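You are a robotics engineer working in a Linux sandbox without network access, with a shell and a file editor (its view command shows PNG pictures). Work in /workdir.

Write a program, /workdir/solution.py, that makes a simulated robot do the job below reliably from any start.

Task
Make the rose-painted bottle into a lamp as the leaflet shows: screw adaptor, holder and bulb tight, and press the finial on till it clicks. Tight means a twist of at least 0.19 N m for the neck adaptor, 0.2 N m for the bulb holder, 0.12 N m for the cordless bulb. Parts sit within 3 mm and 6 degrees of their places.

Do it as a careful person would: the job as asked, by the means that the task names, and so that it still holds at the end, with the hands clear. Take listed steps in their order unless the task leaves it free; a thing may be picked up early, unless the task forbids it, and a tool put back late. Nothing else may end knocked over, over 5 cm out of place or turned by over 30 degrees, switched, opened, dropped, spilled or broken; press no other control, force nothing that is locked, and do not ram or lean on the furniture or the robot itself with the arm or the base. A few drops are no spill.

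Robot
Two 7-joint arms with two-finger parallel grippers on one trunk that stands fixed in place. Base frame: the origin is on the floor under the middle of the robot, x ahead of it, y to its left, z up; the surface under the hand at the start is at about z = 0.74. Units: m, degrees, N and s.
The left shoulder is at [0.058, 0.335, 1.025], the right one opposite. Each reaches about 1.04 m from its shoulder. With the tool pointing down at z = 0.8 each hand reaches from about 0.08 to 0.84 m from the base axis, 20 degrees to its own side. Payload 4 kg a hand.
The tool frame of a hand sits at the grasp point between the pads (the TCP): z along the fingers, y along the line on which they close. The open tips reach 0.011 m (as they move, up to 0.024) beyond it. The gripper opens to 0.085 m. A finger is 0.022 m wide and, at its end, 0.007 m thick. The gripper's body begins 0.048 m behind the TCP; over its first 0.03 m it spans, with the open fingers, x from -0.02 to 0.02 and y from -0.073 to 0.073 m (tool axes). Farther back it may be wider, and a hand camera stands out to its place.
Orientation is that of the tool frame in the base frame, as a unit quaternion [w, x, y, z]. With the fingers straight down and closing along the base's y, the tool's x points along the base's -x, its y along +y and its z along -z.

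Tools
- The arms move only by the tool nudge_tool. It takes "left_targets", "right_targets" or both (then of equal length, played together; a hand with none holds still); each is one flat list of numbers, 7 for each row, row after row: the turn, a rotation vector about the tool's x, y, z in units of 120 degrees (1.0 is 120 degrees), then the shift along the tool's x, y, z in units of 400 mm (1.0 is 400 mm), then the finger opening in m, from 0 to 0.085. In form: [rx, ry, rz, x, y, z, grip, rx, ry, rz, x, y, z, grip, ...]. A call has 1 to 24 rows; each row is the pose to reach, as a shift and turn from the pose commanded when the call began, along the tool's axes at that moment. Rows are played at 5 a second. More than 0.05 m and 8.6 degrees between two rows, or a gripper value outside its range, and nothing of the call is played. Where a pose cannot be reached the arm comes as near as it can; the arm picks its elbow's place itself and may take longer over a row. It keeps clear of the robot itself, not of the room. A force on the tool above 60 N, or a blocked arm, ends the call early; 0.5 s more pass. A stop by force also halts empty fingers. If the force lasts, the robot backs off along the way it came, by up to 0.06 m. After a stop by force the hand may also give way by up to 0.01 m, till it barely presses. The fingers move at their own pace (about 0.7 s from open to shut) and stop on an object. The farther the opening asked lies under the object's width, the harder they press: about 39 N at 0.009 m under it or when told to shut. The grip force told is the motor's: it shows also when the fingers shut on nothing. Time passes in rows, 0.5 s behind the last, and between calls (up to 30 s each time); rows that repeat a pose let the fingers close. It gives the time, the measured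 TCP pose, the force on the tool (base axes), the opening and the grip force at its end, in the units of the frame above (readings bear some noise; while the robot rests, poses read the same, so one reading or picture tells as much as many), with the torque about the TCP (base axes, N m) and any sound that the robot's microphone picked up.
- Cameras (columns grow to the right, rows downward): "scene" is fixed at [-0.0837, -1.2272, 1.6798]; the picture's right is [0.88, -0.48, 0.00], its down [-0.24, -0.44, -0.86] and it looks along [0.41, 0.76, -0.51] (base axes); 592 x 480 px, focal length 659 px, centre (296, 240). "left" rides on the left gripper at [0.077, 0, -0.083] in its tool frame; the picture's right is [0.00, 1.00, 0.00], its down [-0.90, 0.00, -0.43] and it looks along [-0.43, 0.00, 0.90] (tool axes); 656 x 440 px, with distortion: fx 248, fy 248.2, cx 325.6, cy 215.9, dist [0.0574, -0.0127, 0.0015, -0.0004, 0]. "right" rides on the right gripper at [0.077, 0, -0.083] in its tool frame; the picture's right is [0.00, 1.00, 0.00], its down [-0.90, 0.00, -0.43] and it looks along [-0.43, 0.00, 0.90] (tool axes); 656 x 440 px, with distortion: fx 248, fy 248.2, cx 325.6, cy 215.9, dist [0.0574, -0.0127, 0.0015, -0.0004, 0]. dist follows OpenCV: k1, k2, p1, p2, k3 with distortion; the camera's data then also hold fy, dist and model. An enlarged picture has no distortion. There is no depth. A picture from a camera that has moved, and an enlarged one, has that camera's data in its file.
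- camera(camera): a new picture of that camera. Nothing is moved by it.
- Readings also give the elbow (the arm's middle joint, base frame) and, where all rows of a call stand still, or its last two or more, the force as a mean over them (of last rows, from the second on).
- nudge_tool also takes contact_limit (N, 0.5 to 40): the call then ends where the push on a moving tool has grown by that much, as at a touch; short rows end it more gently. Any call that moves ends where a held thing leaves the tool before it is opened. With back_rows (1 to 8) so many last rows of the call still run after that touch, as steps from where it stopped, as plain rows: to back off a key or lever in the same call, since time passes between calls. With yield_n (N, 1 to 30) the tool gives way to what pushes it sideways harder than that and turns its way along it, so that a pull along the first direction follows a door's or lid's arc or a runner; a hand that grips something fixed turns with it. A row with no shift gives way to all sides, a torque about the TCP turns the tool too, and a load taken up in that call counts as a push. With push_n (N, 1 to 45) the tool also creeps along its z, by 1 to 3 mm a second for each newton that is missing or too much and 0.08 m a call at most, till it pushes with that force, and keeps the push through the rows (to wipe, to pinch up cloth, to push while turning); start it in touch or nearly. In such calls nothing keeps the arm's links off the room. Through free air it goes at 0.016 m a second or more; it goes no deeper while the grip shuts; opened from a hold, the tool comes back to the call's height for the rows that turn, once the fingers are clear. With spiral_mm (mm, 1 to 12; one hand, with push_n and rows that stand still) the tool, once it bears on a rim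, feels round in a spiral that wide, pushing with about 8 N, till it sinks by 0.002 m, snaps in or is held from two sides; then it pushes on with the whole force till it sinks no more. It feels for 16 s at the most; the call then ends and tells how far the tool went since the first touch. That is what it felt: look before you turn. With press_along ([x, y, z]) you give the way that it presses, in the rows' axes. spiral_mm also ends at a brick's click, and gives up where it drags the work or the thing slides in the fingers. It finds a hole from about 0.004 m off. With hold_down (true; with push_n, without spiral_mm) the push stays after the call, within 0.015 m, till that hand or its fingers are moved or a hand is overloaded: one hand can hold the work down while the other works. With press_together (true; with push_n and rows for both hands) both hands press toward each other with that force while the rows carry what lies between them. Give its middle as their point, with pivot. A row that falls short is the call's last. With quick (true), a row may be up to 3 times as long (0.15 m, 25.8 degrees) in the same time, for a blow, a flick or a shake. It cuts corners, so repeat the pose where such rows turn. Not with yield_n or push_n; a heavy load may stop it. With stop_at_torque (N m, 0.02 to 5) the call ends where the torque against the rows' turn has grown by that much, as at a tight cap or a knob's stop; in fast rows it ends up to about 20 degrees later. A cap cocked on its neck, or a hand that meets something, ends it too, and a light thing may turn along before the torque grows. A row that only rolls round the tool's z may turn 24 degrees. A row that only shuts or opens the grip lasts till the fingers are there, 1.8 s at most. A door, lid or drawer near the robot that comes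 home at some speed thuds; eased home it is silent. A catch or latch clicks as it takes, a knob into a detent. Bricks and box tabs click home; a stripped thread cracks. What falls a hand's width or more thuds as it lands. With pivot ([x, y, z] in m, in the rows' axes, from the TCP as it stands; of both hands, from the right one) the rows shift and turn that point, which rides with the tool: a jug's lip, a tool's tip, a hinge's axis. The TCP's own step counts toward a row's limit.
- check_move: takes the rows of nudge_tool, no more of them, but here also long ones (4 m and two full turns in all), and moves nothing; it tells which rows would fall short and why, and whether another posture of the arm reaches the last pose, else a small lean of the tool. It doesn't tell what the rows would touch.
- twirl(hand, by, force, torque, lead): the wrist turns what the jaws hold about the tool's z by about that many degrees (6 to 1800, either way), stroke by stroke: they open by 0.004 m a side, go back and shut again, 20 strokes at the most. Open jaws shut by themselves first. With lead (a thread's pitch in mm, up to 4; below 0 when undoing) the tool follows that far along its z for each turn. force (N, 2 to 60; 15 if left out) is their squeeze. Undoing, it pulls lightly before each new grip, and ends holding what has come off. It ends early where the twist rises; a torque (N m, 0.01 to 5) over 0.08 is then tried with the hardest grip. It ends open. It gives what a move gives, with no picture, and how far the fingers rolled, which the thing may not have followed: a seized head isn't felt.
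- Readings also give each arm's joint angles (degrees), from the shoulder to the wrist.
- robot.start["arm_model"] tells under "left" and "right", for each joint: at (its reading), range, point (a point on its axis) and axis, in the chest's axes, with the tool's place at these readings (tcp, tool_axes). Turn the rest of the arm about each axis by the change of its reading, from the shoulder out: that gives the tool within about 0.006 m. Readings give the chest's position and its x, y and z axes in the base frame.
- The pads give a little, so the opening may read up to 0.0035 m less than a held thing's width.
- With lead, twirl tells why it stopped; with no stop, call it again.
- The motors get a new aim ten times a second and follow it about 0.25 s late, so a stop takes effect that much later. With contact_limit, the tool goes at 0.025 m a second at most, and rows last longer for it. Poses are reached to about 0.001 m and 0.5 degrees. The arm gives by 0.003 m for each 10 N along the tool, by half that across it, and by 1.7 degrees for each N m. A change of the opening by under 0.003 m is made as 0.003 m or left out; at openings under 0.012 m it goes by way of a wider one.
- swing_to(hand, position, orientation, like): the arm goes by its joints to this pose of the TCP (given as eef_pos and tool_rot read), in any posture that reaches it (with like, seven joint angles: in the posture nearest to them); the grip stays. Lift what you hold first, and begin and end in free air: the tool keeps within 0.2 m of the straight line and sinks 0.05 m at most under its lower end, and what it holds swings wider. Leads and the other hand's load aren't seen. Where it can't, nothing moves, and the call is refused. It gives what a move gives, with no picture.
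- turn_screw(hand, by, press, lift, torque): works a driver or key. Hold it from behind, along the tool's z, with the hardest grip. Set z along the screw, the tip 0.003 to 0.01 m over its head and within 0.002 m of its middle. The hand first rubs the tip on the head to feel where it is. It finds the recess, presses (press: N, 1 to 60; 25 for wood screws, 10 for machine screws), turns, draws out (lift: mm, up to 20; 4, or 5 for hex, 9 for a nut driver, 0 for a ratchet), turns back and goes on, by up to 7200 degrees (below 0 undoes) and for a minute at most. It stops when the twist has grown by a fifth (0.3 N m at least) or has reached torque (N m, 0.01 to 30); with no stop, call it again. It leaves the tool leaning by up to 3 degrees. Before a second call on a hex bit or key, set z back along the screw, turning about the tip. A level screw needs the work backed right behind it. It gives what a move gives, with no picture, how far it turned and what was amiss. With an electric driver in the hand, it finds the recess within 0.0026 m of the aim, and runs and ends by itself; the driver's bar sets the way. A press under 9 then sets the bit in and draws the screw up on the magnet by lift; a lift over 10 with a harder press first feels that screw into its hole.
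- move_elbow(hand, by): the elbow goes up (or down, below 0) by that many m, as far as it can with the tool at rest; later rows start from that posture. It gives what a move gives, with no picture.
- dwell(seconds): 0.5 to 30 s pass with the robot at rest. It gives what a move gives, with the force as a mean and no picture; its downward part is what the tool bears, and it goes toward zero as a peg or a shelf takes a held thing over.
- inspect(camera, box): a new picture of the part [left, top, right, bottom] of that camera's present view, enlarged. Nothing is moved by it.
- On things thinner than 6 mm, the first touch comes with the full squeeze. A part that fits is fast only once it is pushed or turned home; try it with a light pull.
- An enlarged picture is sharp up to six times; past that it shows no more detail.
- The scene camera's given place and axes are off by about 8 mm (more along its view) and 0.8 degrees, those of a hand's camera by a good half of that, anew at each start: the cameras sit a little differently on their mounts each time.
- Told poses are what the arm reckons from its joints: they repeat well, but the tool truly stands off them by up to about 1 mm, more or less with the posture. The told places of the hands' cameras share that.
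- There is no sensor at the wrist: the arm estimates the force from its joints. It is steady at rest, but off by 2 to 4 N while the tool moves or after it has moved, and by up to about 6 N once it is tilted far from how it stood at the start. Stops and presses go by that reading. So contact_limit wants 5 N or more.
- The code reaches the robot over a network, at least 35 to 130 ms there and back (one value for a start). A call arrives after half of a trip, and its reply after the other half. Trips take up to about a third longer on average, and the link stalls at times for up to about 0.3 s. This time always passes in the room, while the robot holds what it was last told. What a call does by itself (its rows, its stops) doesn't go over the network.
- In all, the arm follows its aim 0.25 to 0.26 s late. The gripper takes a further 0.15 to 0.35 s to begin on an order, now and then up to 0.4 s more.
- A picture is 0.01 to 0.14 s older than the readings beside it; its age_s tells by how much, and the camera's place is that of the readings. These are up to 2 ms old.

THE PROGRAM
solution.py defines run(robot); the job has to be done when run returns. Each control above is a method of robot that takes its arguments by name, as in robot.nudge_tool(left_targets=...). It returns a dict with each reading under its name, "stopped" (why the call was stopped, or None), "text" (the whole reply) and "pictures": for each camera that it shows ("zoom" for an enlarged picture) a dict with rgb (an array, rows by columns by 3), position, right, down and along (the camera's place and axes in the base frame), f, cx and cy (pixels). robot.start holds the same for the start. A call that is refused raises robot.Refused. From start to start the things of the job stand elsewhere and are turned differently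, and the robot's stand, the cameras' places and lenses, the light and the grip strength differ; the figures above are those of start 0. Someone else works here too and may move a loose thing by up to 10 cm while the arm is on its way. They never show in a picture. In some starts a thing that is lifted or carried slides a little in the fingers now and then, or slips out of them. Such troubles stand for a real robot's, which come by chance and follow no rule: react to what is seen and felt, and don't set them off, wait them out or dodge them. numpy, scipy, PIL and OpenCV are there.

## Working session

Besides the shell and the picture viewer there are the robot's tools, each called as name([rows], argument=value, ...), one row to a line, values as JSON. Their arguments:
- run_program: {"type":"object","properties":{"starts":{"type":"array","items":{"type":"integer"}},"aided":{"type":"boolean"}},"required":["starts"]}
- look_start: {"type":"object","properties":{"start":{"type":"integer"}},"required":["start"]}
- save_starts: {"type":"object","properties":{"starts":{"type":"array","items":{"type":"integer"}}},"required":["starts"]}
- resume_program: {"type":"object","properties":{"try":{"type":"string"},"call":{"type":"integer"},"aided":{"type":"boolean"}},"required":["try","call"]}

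Start 0 reads:
t: 0.0
left_eef_pos: [0.4877, 0.24, 1.0502]
left_tool_rot: [0.002, 0.0, 1.0, 0.001]
left_ft_force: [0.0, 0.0, 0.0]
left_moment: [0.0, 0.0, 0.0]
left_opening: 0.0853
left_grip_force: 0.2
left_joint angles: [-27.3, 30.6, -65.0, 82.8, 27.8, 83.8, 142.6]
left_elbow: [0.242, 0.4339, 1.3899]
right_eef_pos: [0.4325, -0.1563, 1.1023]
right_tool_rot: [0.0, 0.0, 1.0, 0.0]
right_ft_force: [0.0, 0.0, 0.0]
right_moment: [0.0, 0.0, 0.0]
right_opening: 0.0853
right_grip_force: 0.1
right_joint angles: [-3.0, 17.2, -38.9, 79.7, 10.7, 86.8, 144.8]
right_elbow: [0.1799, -0.343, 1.4279]
chest position: [-0.0001, -0.0001, 1.025]
chest axes: [[1.0, 0.0, 0.0], [0.0, 1.0, 0.0], [0.0, 0.0, 1.0]]
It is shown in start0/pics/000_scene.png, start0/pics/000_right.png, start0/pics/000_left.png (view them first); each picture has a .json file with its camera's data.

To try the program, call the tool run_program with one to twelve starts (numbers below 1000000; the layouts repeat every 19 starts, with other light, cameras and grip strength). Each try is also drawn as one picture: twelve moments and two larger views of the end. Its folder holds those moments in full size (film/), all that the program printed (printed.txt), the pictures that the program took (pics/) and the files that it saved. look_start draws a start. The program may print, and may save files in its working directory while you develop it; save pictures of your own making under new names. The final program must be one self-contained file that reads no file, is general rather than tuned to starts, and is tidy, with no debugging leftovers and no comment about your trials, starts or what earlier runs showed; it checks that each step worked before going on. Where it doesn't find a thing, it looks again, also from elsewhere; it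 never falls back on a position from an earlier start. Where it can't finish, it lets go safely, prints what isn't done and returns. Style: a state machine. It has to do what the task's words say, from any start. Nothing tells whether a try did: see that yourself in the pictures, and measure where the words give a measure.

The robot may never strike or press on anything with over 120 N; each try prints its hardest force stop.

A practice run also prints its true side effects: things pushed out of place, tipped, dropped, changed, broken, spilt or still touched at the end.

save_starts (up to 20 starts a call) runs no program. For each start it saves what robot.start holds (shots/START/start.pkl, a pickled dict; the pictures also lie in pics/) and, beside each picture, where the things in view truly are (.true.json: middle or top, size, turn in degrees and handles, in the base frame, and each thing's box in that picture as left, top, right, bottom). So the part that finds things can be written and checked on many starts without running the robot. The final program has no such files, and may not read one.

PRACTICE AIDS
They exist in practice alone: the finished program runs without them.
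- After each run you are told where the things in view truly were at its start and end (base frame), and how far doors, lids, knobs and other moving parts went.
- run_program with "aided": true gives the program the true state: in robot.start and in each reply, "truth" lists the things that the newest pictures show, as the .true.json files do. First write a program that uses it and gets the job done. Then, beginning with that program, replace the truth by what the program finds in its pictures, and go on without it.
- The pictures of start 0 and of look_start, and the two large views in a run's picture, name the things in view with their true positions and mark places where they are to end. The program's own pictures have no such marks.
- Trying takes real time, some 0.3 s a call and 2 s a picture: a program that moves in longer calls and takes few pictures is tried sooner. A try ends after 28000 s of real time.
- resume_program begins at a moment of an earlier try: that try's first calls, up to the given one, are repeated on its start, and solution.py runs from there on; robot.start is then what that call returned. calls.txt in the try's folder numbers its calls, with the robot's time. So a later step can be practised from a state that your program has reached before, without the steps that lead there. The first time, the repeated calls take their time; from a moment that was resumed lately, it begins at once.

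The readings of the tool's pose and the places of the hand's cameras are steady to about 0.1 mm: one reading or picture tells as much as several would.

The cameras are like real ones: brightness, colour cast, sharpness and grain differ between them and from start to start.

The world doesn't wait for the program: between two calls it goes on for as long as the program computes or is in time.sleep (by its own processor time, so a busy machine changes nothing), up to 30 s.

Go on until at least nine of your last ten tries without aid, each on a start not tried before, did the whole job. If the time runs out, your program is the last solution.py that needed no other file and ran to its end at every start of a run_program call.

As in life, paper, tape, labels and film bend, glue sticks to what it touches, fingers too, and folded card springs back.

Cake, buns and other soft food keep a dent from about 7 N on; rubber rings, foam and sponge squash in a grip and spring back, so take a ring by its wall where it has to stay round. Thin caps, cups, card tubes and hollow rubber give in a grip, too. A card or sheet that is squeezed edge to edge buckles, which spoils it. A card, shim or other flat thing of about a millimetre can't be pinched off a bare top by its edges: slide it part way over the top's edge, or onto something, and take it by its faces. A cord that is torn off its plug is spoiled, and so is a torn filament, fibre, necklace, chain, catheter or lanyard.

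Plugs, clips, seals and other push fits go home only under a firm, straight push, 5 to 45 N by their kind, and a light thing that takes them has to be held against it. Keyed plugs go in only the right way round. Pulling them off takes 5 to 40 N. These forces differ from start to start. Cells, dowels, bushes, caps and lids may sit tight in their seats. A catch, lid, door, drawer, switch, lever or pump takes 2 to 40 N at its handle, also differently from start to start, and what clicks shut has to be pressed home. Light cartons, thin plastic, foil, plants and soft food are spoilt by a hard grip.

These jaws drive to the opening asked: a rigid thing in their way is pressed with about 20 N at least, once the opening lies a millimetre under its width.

```bash
cd /workdir; ls -laR . | head -50; cat start0/pics/*.json; nproc; free -g; python3 -V
```

```text
.:
total 16
drwxr-xr-x  4 agent agent 4096 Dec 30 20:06 .
drwxr-xr-x 22 root  root  4096 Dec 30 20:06 ..
drwxr-xr-x  2 agent agent 4096 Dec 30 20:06 pics
drwxr-xr-x  3 agent agent 4096 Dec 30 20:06 start0

./pics:
total 8
drwxr-xr-x 2 agent agent 4096 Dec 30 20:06 .
drwxr-xr-x 4 agent agent 4096 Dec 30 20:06 ..

./start0:
total 12
drwxr-xr-x 3 agent agent 4096 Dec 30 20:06 .
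drwxr-xr-x 4 agent agent 4096 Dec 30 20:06 ..
drwxr-xr-x 2 agent agent 4096 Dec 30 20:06 pics

./start0/pics:
total 1260
drwxr-xr-x 2 agent agent   4096 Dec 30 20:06 .
drwxr-xr-x 3 agent agent   4096 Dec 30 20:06 ..
-rw-r--r-- 1 agent agent    274 Jan  1  1970 000_left.json
-rw-r--r-- 1 agent agent 414735 Jan  1  1970 000_left.png
-rw-r--r-- 1 agent agent    272 Jan  1  1970 000_right.json
-rw-r--r-- 1 agent agent 397704 Jan  1  1970 000_right.png
-rw-r--r-- 1 agent agent    199 Jan  1  1970 000_scene.json
-rw-r--r-- 1 agent agent 448255 Jan  1  1970 000_scene.png
{"position": [0.4113, 0.2393, 1.1323], "right": [0.0009, 1.0, 0.0007], "down": [0.9014, -0.0012, 0.4329], "along": [0.4329, 0.0002, -0.9014], "f": 248.0, "cx": 325.6, "cy": 215.9, "fy": 248.2, "dist": [0.0574, -0.0127, 0.0015, -0.0004, 0], "model": "radial", "age_s": 0.029}{"position": [0.3564, -0.1551, 1.1848], "right": [0.0007, 1.0, 0.0004], "down": [0.9027, -0.0008, 0.4303], "along": [0.4303, 0.0, -0.9027], "f": 248.0, "cx": 325.6, "cy": 215.9, "fy": 248.2, "dist": [0.0574, -0.0127, 0.0015, -0.0004, 0], "model": "radial", "age_s": 0.037}{"position": [-0.0837, -1.2272, 1.6798], "right": [0.8782, -0.4784, 0.0], "down": [-0.2416, -0.4436, -0.863], "along": [0.4128, 0.7579, -0.5051], "f": 659.4, "cx": 296.0, "cy": 240.0, "age_s": 0.054}2
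               total        used        free      shared  buff/cache   available
Mem:               3           0           3           0           0           3
Swap:              0           0           0
Python 3.13.15
```

View /workdir/start0/pics/000_scene.png

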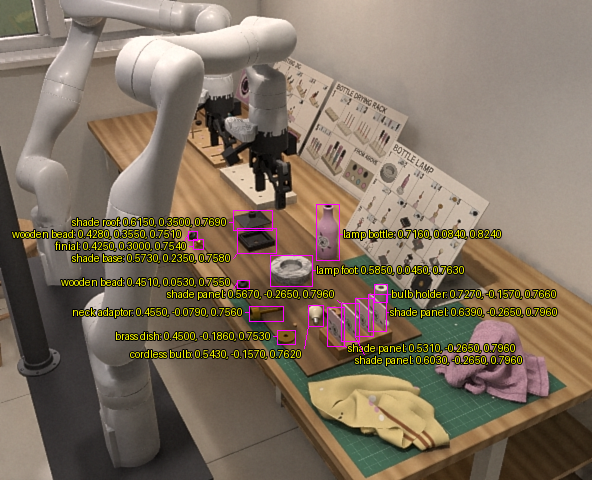

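View /workdir/start0/pics/000_right.png

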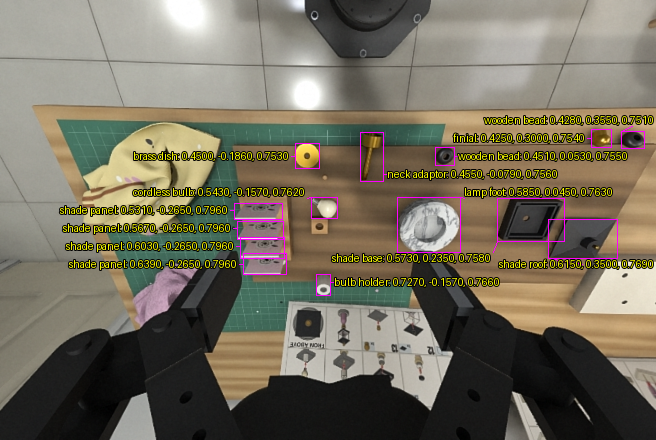

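View /workdir/start0/pics/000_left.png

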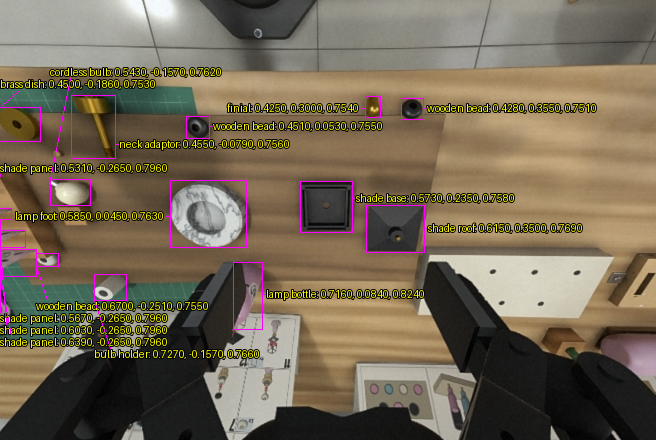

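save_starts(starts=[0,1,2,3,4,5,6,7,8,9,10,11,12,13,14,15,16,17,18])

```text
shots/0: start.pkl, pics/000_scene.true.json, pics/000_right.true.json, pics/000_left.true.json
shots/1: start.pkl, pics/000_scene.true.json, pics/000_right.true.json, pics/000_left.true.json
shots/2: start.pkl, pics/000_scene.true.json, pics/000_right.true.json, pics/000_left.true.json
shots/3: start.pkl, pics/000_scene.true.json, pics/000_right.true.json, pics/000_left.true.json
shots/4: start.pkl, pics/000_scene.true.json, pics/000_right.true.json, pics/000_left.true.json
shots/5: start.pkl, pics/000_scene.true.json, pics/000_right.true.json, pics/000_left.true.json
shots/6: start.pkl, pics/000_scene.true.json, pics/000_right.true.json, pics/000_left.true.json
shots/7: start.pkl, pics/000_scene.true.json, pics/000_right.true.json, pics/000_left.true.json
shots/8: start.pkl, pics/000_scene.true.json, pics/000_right.true.json, pics/000_left.true.json
shots/9: start.pkl, pics/000_scene.true.json, pics/000_right.true.json, pics/000_left.true.json
shots/10: start.pkl, pics/000_scene.true.json, pics/000_right.true.json, pics/000_left.true.json
shots/11: start.pkl, pics/000_scene.true.json, pics/000_right.true.json, pics/000_left.true.json
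shots/12: start.pkl, pics/000_scene.true.json, pics/000_right.true.json, pics/000_left.true.json
shots/13: start.pkl, pics/000_scene.true.json, pics/000_right.true.json, pics/000_left.true.json
shots/14: start.pkl, pics/000_scene.true.json, pics/000_right.true.json, pics/000_left.true.json
shots/15: start.pkl, pics/000_scene.true.json, pics/000_right.true.json, pics/000_left.true.json
shots/16: start.pkl, pics/000_scene.true.json, pics/000_right.true.json, pics/000_left.true.json
shots/17: start.pkl, pics/000_scene.true.json, pics/000_right.true.json, pics/000_left.true.json
shots/18: start.pkl, pics/000_scene.true.json, pics/000_right.true.json, pics/000_left.true.json
```

```bash
cd /workdir; cat > solution.py <<'EOF'
import numpy as np
def run(robot):
    s = robot.start
    for k,v in s.items():
        if k!='pictures': print(k, repr(v)[:3000])
    print([m for m in dir(robot) if not m.startswith('_')])
    r = robot.inspect(camera='scene', box=[330,130,500,310])
    print(r['text'])
    r = robot.inspect(camera='scene', box=[340,160,440,260])
    r = robot.inspect(camera='scene', box=[390,160,490,260])
    r = robot.inspect(camera='scene', box=[380,210,480,310])
    r = robot.inspect(camera='scene', box=[170,180,300,300])
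    r = robot.inspect(camera='scene', box=[230,240,400,370])
    r = robot.inspect(camera='right', box=[280,290,450,400])
    r = robot.inspect(camera='right', box=[220,120,400,300])
    r = robot.inspect(camera='left', box=[290,80,440,260])
    print({k:(v if k!='rgb' else v.shape) for k,v in r['pictures']['zoom'].items()})
EOF
```

```text
(no output)
```

run_program(starts=[0], aided=true)

```text
start 0: the program ran to its end; ended at 1 s after 9 calls; force stops 0; side effects: none; picture: runs/002_start0/film.png
truly, at the start (base frame, m): lamp foot middle [0.585, 0.045, 0.763], turned -90.0 degrees; lamp bottle middle [0.716, 0.084, 0.824], turned 62.0 degrees; brass dish middle [0.45, -0.186, 0.753], turned 21.0 degrees; wooden bead middle [0.451, 0.053, 0.755], turned 43.0 degrees; wooden bead middle [0.67, -0.251, 0.755], turned -93.0 degrees; wooden bead middle [0.428, 0.355, 0.751], turned -107.0 degrees; shade base middle [0.573, 0.235, 0.758], turned -90.0 degrees; shade panel middle [0.531, -0.265, 0.796], turned -90.0 degrees; shade panel middle [0.567, -0.265, 0.796], turned -90.0 degrees; shade panel middle [0.603, -0.265, 0.796], turned -90.0 degrees; shade panel middle [0.639, -0.265, 0.796], turned -90.0 degrees; shade roof middle [0.615, 0.35, 0.769], turned -90.0 degrees; neck adaptor middle [0.455, -0.079, 0.756], turned -92.0 degrees; bulb holder middle [0.727, -0.157, 0.766], turned 51.0 degrees; cordless bulb middle [0.543, -0.157, 0.762], turned -142.0 degrees; finial middle [0.425, 0.3, 0.754], turned 179.0 degrees
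truly, at the end (base frame, m): lamp foot middle [0.585, 0.045, 0.763], turned -90.0 degrees; lamp bottle middle [0.716, 0.084, 0.824], turned 62.0 degrees; brass dish middle [0.45, -0.186, 0.753], turned 21.0 degrees; wooden bead middle [0.451, 0.053, 0.755], turned 43.0 degrees; wooden bead middle [0.67, -0.251, 0.755], turned -93.0 degrees; wooden bead middle [0.428, 0.355, 0.751], turned -107.0 degrees; shade base middle [0.573, 0.235, 0.758], turned -90.0 degrees; shade panel middle [0.531, -0.265, 0.796], turned -90.0 degrees; shade panel middle [0.567, -0.265, 0.796], turned -90.0 degrees; shade panel middle [0.603, -0.265, 0.796], turned -90.0 degrees; shade panel middle [0.639, -0.265, 0.796], turned -90.0 degrees; shade roof middle [0.615, 0.35, 0.769], turned -90.0 degrees; neck adaptor middle [0.455, -0.079, 0.756], turned -92.0 degrees; bulb holder middle [0.727, -0.157, 0.766], turned 51.0 degrees; cordless bulb middle [0.543, -0.157, 0.762], turned -142.0 degrees; finial middle [0.425, 0.3, 0.754], turned 179.0 degrees
'size': [0.088, 0.088, 0.041], 'yaw': -90.0, 'tilt': 0, 'foot_top_z': [0.749, 0.79]}, {'name': 'neck adaptor', 'centre': [0.455, -0.079, 0.756], 'size': [0.035, 0.035, 0.08], 'yaw': -92.0, 'tilt': 93, 'foot_top_z': [0.729, 0.783]}, {'name': 'bulb holder', 'centre': [0.727, -0.157, 0.766], 'size': [0.03, 0.03, 0.034], 'yaw': 51.0, 'tilt': 0, 'foot_top_z': [0.749, 0.783]}, {'name': 'cordless bulb', 'centre': [0.543, -0.157, 0.762], 'size': [0.035, 0.035, 0.05], 'yaw': -142.0, 'tilt': 72, 'foot_top_z': [0.735, 0.789]}, {'name': 'finial', 'centre': [0.425, 0.3, 0.754], 'size': [0.02, 0.02, 0.025], 'yaw': 179.0, 'tilt': 52, 'foot_top_z': [0.738, 0.77]}]
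arm_model {'left': {'at': [-27.35, 30.61, -65.0, 82.78, 27.8, 83.84, 142.63], 'range': [[-175.0, 175.0], [-126.0, 126.0], [-175.0, 175.0], [2.0, 145.0], [-175.0, 175.0], [-117.0, 117.0], [-175.0, 175.0]], 'point': [[0.06, 0.33, -0.1284], [0.0575, 0.3348, 0.0], [0.1498, 0.3896, 0.1811], [0.2417, 0.4342, 0.3651], [0.4033, 0.3037, 0.3461], [0.4869, 0.2396, 0.3349], [0.4873, 0.2397, 0.1675]], 'axis': [[0.0, 0.0, -1.0], [-0.4594, 0.8882, 0.0], [0.4523, 0.2339, 0.8607], [0.4987, 0.7337, -0.4615], [0.7904, -0.6035, -0.1053], [0.6071, 0.7947, 0.0026], [0.0032, 0.0009, -1.0]], 'slides': [False, False, False, False, False, False, False], 'tcp': [0.4878, 0.2398, 0.0254], 'tool_axes': [[-1.0, 0.0002, -0.0032], [0.0002, 1.0, 0.0009], [0.0032, 0.0009, -1.0]]}, 'right': {'at': [-2.96, 17.17, -38.89, 79.68, 10.67, 86.81, 144.78], 'range': [[-175.0, 175.0], [-126.0, 126.0], [-175.0, 175.0], [2.0, 145.0], [-175.0, 175.0], [-117.0, 117.0], [-175.0, 175.0]], 'point': [[0.06, -0.33, -0.1284], [0.0597, -0.3354, 0.0], [0.1214, -0.3449, 0.201], [0.1799, -0.343, 0.4032], [0.3463, -0.2177, 0.3929], [0.4326, -0.1566, 0.3871], [0.4325, -0.1563, 0.2197]], 'axis': [[0.0, 0.0, 1.0], [0.0517, 0.9987, 0.0], [-0.2948, 0.0153, -0.9554], [-0.5587, 0.8084, 0.1853], [-0.8155, -0.5762, 0.0549], [-0.5771, 0.8167, 0.0004], [-0.0003, -0.0007, 1.0]], 'slides': [False, False, False, False, False, False, False], 'tcp': [0.4326, -0.1562, 0.0776], 'tool_axes': [[-1.0, -0.0004, -0.0003], [-0.0004, 1.0, 0.0007], [0.0003, 0.0007, -1.0]]}}
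['Refused', 'start']
2.67 times; it has an f, cx and cy of its own
{'position': array([0.4114, 0.2394, 1.1323]), 'right': array([9.e-04, 1.e+00, 7.e-04]), 'down': array([ 0.9015, -0.0012,  0.4327]), 'along': array([ 4.327e-01,  2.000e-04, -9.015e-01]), 'f': 619.0, 'cx': 231.2, 'cy': 334.0, 'age_s': 0.05, 'rgb': (444, 656, 3)}
```

```bash
cd /workdir; ls -R runs | head -50; cat runs/002_start0/printed.txt | head -c 9000; cat shots/0/pics/000_scene.true.json
```

```text
runs:
002_start0

runs/002_start0:
calls.txt
film
film.png
pics
printed.txt
solution.py

runs/002_start0/film:
00_0s.png
01_0s.png
02_0s.png
03_0s.png
04_0s.png
05_0s.png
06_1s.png
07_1s.png
08_1s.png
09_1s.png
10_1s.png
11_1s.png

runs/002_start0/pics:
000_left.json
000_left.png
000_right.json
000_right.png
000_scene.json
000_scene.png
001_zoom.json
001_zoom.png
002_zoom.json
002_zoom.png
003_zoom.json
003_zoom.png
004_zoom.json
004_zoom.png
005_zoom.json
005_zoom.png
006_zoom.json
006_zoom.png
007_zoom.json
007_zoom.png
008_zoom.json
008_zoom.png
009_zoom.json
009_zoom.png
stopped None
text 't: 0.0\nleft_eef_pos: [0.4877, 0.24, 1.0502]\nleft_tool_rot: [0.002, 0.0, 1.0, 0.001]\nleft_ft_force: [0.0, 0.0, 0.0]\nleft_moment: [0.0, 0.0, 0.0]\nleft_opening: 0.0853\nleft_grip_force: 0.2\nleft_joint angles: [-27.3, 30.6, -65.0, 82.8, 27.8, 83.8, 142.6]\nleft_elbow: [0.242, 0.4339, 1.3899]\nright_eef_pos: [0.4325, -0.1563, 1.1023]\nright_tool_rot: [0.0, 0.0, 1.0, 0.0]\nright_ft_force: [0.0, 0.0, 0.0]\nright_moment: [0.0, 0.0, 0.0]\nright_opening: 0.0853\nright_grip_force: 0.1\nright_joint angles: [-3.0, 17.2, -38.9, 79.7, 10.7, 86.8, 144.8]\nright_elbow: [0.1799, -0.343, 1.4279]\nchest position: [-0.0001, -0.0001, 1.025]\nchest axes: [[1.0, 0.0, 0.0], [0.0, 1.0, 0.0], [0.0, 0.0, 1.0]]'
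t 0.0
left_eef_pos [0.4877, 0.24, 1.0502]
left_tool_rot [0.002, 0.0, 1.0, 0.001]
left_ft_force [0.0, 0.0, 0.0]
left_moment [0.0, 0.0, 0.0]
left_opening 0.0853
left_grip_force 0.2
left_joint angles [-27.3, 30.6, -65.0, 82.8, 27.8, 83.8, 142.6]
left_elbow [0.242, 0.4339, 1.3899]
right_eef_pos [0.4325, -0.1563, 1.1023]
right_tool_rot [0.0, 0.0, 1.0, 0.0]
right_ft_force [0.0, 0.0, 0.0]
right_moment [0.0, 0.0, 0.0]
right_opening 0.0853
right_grip_force 0.1
right_joint angles [-3.0, 17.2, -38.9, 79.7, 10.7, 86.8, 144.8]
right_elbow [0.1799, -0.343, 1.4279]
chest position [-0.0001, -0.0001, 1.025]
chest axes [[1.0, 0.0, 0.0], [0.0, 1.0, 0.0], [0.0, 0.0, 1.0]]
truth [{'name': 'lamp foot', 'centre': [0.585, 0.045, 0.763], 'size': [0.11, 0.11, 0.028], 'yaw': -90.0, 'tilt': 0, 'foot_top_z': [0.749, 0.777]}, {'name': 'lamp bottle', 'centre': [0.716, 0.084, 0.824], 'size': [0.058, 0.058, 0.15], 'yaw': 62.0, 'tilt': 0, 'foot_top_z': [0.749, 0.899]}, {'name': 'brass dish', 'centre': [0.45, -0.186, 0.753], 'size': [0.042, 0.042, 0.009], 'yaw': 21.0, 'tilt': 0, 'foot_top_z': [0.749, 0.758]}, {'name': 'wooden bead', 'centre': [0.451, 0.053, 0.755], 'size': [0.029, 0.029, 0.013], 'yaw': 43.0, 'tilt': 0, 'foot_top_z': [0.749, 0.762]}, {'name': 'wooden bead', 'centre': [0.67, -0.251, 0.755], 'size': [0.029, 0.029, 0.013], 'yaw': -93.0, 'tilt': 0, 'foot_top_z': [0.749, 0.762]}, {'name': 'wooden bead', 'centre': [0.428, 0.355, 0.751], 'size': [0.029, 0.029, 0.013], 'yaw': -107.0, 'tilt': 41, 'foot_top_z': [0.734, 0.769]}, {'name': 'shade base', 'centre': [0.573, 0.235, 0.758], 'size': [0.082, 0.082, 0.018], 'yaw': -90.0, 'tilt': 0, 'foot_top_z': [0.749, 0.767]}, {'name': 'shade panel', 'centre': [0.531, -0.265, 0.796], 'size': [0.064, 0.003, 0.088], 'yaw': -90.0, 'tilt': 0, 'foot_top_z': [0.752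, 0.84]}, {'name': 'shade panel', 'centre': [0.567, -0.265, 0.796], 'size': [0.064, 0.003, 0.088], 'yaw': -90.0, 'tilt': 0, 'foot_top_z': [0.752, 0.84]}, {'name': 'shade panel', 'centre': [0.603, -0.265, 0.796], 'size': [0.064, 0.003, 0.088], 'yaw': -90.0, 'tilt': 0, 'foot_top_z': [0.752, 0.84]}, {'name': 'shade panel', 'centre': [0.639, -0.265, 0.796], 'size': [0.064, 0.003, 0.088], 'yaw': -90.0, 'tilt': 0, 'foot_top_z': [0.752, 0.84]}, {'name': 'shade roof', 'centre': [0.615, 0.35, 0.769], 'size': [0.088, 0.088, 0.041], 'yaw': -90.0, 'tilt': 0, 'foot_top_z': [0.749, 0.79]}, {'name': 'neck adaptor', 'centre': [0.455, -0.079, 0.756], 'size': [0.035, 0.035, 0.08], 'yaw': -92.0, 'tilt': 93, 'foot_top_z': [0.729, 0.783]}, {'name': 'bulb holder', 'centre': [0.727, -0.157, 0.766], 'size': [0.03, 0.03, 0.034], 'yaw': 51.0, 'tilt': 0, 'foot_top_z': [0.749, 0.783]}, {'name': 'cordless bulb', 'centre': [0.543, -0.157, 0.762], 'size': [0.035, 0.035, 0.05], 'yaw': -142.0, 'tilt': 72, 'foot_top_z': [0.735, 0.789]}, {'name': 'finial', 'centre': [0.425, 0.3, 0.754], 'size': [0.02, 0.02, 0.025], 'yaw': 179.0, 'tilt': 52, 'foot_top_z': [0.738, 0.77]}]
arm_model {'left': {'at': [-27.35, 30.61, -65.0, 82.78, 27.8, 83.84, 142.63], 'range': [[-175.0, 175.0], [-126.0, 126.0], [-175.0, 175.0], [2.0, 145.0], [-175.0, 175.0], [-117.0, 117.0], [-175.0, 175.0]], 'point': [[0.06, 0.33, -0.1284], [0.0575, 0.3348, 0.0], [0.1498, 0.3896, 0.1811], [0.2417, 0.4342, 0.3651], [0.4033, 0.3037, 0.3461], [0.4869, 0.2396, 0.3349], [0.4873, 0.2397, 0.1675]], 'axis': [[0.0, 0.0, -1.0], [-0.4594, 0.8882, 0.0], [0.4523, 0.2339, 0.8607], [0.4987, 0.7337, -0.4615], [0.7904, -0.6035, -0.1053], [0.6071, 0.7947, 0.0026], [0.0032, 0.0009, -1.0]], 'slides': [False, False, False, False, False, False, False], 'tcp': [0.4878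, 0.2398, 0.0254], 'tool_axes': [[-1.0, 0.0002, -0.0032], [0.0002, 1.0, 0.0009], [0.0032, 0.0009, -1.0]]}, 'right': {'at': [-2.96, 17.17, -38.89, 79.68, 10.67, 86.81, 144.78], 'range': [[-175.0, 175.0], [-126.0, 126.0], [-175.0, 175.0], [2.0, 145.0], [-175.0, 175.0], [-117.0, 117.0], [-175.0, 175.0]], 'point': [[0.06, -0.33, -0.1284], [0.0597, -0.3354, 0.0], [0.1214, -0.3449, 0.201], [0.1799, -0.343, 0.4032], [0.3463, -0.2177, 0.3929], [0.4326, -0.1566, 0.3871], [0.4325, -0.1563, 0.2197]], 'axis': [[0.0, 0.0, 1.0], [0.0517, 0.9987, 0.0], [-0.2948, 0.0153, -0.9554], [-0.5587, 0.8084, 0.1853], [-0.8155, -0.5762, 0.0549], [-0.5771, 0.8167, 0.0004], [-0.0003, -0.0007, 1.0]], 'slides': [False, False, False, False, False, False, False], 'tcp': [0.4326, -0.1562, 0.0776], 'tool_axes': [[-1.0, -0.0004, -0.0003], [-0.0004, 1.0, 0.0007], [0.0003, 0.0007, -1.0]]}}
['Refused', 'start']
2.67 times; it has an f, cx and cy of its own
{'position': array([0.4114, 0.2394, 1.1323]), 'right': array([9.e-04, 1.e+00, 7.e-04]), 'down': array([ 0.9015, -0.0012,  0.4327]), 'along': array([ 4.327e-01,  2.000e-04, -9.015e-01]), 'f': 619.0, 'cx': 231.2, 'cy': 334.0, 'age_s': 0.05, 'rgb': (444, 656, 3)}
{"time_s": 0.0, "things": [{"name": "lamp foot", "centre": [0.585, 0.045, 0.763], "size": [0.11, 0.11, 0.028], "yaw": -90.0, "tilt": 0, "foot_top_z": [0.749, 0.777], "box": [270, 255, 312, 286]}, {"name": "lamp bottle", "centre": [0.716, 0.084, 0.824], "size": [0.058, 0.058, 0.15], "yaw": 62.0, "tilt": 0, "foot_top_z": [0.749, 0.899], "box": [316, 204, 339, 260]}, {"name": "brass dish", "centre": [0.45, -0.186, 0.753], "size": [0.042, 0.042, 0.009], "yaw": 21.0, "tilt": 0, "foot_top_z": [0.749, 0.758], "box": [277, 330, 295, 344]}, {"name": "wooden bead", "centre": [0.451, 0.053, 0.755], "size": [0.029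, 0.029, 0.013], "yaw": 43.0, "tilt": 0, "foot_top_z": [0.749, 0.762], "box": [237, 280, 249, 288]}, {"name": "wooden bead", "centre": [0.67, -0.251, 0.755], "size": [0.029, 0.029, 0.013], "yaw": -93.0, "tilt": 0, "foot_top_z": [0.749, 0.762]}, {"name": "wooden bead", "centre": [0.428, 0.355, 0.751], "size": [0.029, 0.029, 0.013], "yaw": -107.0, "tilt": 41, "foot_top_z": [0.734, 0.769], "box": [188, 231, 197, 240]}, {"name": "shade base", "centre": [0.573, 0.235, 0.758], "size": [0.082, 0.082, 0.018], "yaw": -90.0, "tilt": 0, "foot_top_z": [0.749, 0.767], "box": [237, 228, 276, 253]}, {"name": "shade panel", "centre": [0.531, -0.265, 0.796], "size": [0.064, 0.003, 0.088], "yaw": -90.0, "tilt": 0, "foot_top_z": [0.752, 0.84], "box": [327, 307, 344, 346]}, {"name": "shade panel", "centre": [0.567, -0.265, 0.796], "size": [0.064, 0.003, 0.088], "yaw": -90.0, "tilt": 0, "foot_top_z": [0.752, 0.84], "box": [341, 303, 359, 341]}, {"name": "shade panel", "centre": [0.603, -0.265, 0.796], "size": [0.064, 0.003, 0.088], "yaw": -90.0, "tilt": 0, "foot_top_z": [0.752, 0.84], "box": [355, 298, 373, 336]}, {"name": "shade panel", "centre": [0.639, -0.265, 0.796], "size": [0.064, 0.003, 0.088], "yaw": -90.0, "tilt": 0, "foot_top_z": [0.752, 0.84], "box": [368, 294, 386, 331]}, {"name": "shade roof", "centre": [0.615, 0.35, 0.769], "size": [0.088, 0.088, 0.041], "yaw": -90.0, "tilt": 0, "foot_top_z": [0.749, 0.79], "box": [233, 210, 272, 230]}, {"name": "neck adaptor", "centre": [0.455, -0.079, 0.756], "size": [0.035, 0.035, 0.08], "yaw": -92.0, "tilt": 93, "foot_top_z": [0.729, 0.783], "box": [249, 306, 283, 321]}, {"name": "bulb holder", "centre": [0.727, -0.157, 0.766], "size": [0.03, 0.03, 0.034], "yaw": 51.0, "tilt": 0, "foot_top_z": [0.749, 0.783], "box": [374, 284, 387, 302]}, {"name":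 "cordless bulb", "centre": [0.543, -0.157, 0.762], "size": [0.035, 0.035, 0.05], "yaw": -142.0, "tilt": 72, "foot_top_z": [0.735, 0.789], "box": [308, 305, 323, 326]}, {"name": "finial", "centre": [0.425, 0.3, 0.754], "size": [0.02, 0.02, 0.025], "yaw": 179.0, "tilt": 52, "foot_top_z": [0.738, 0.77], "box": [193, 239, 203, 249]}]}
```

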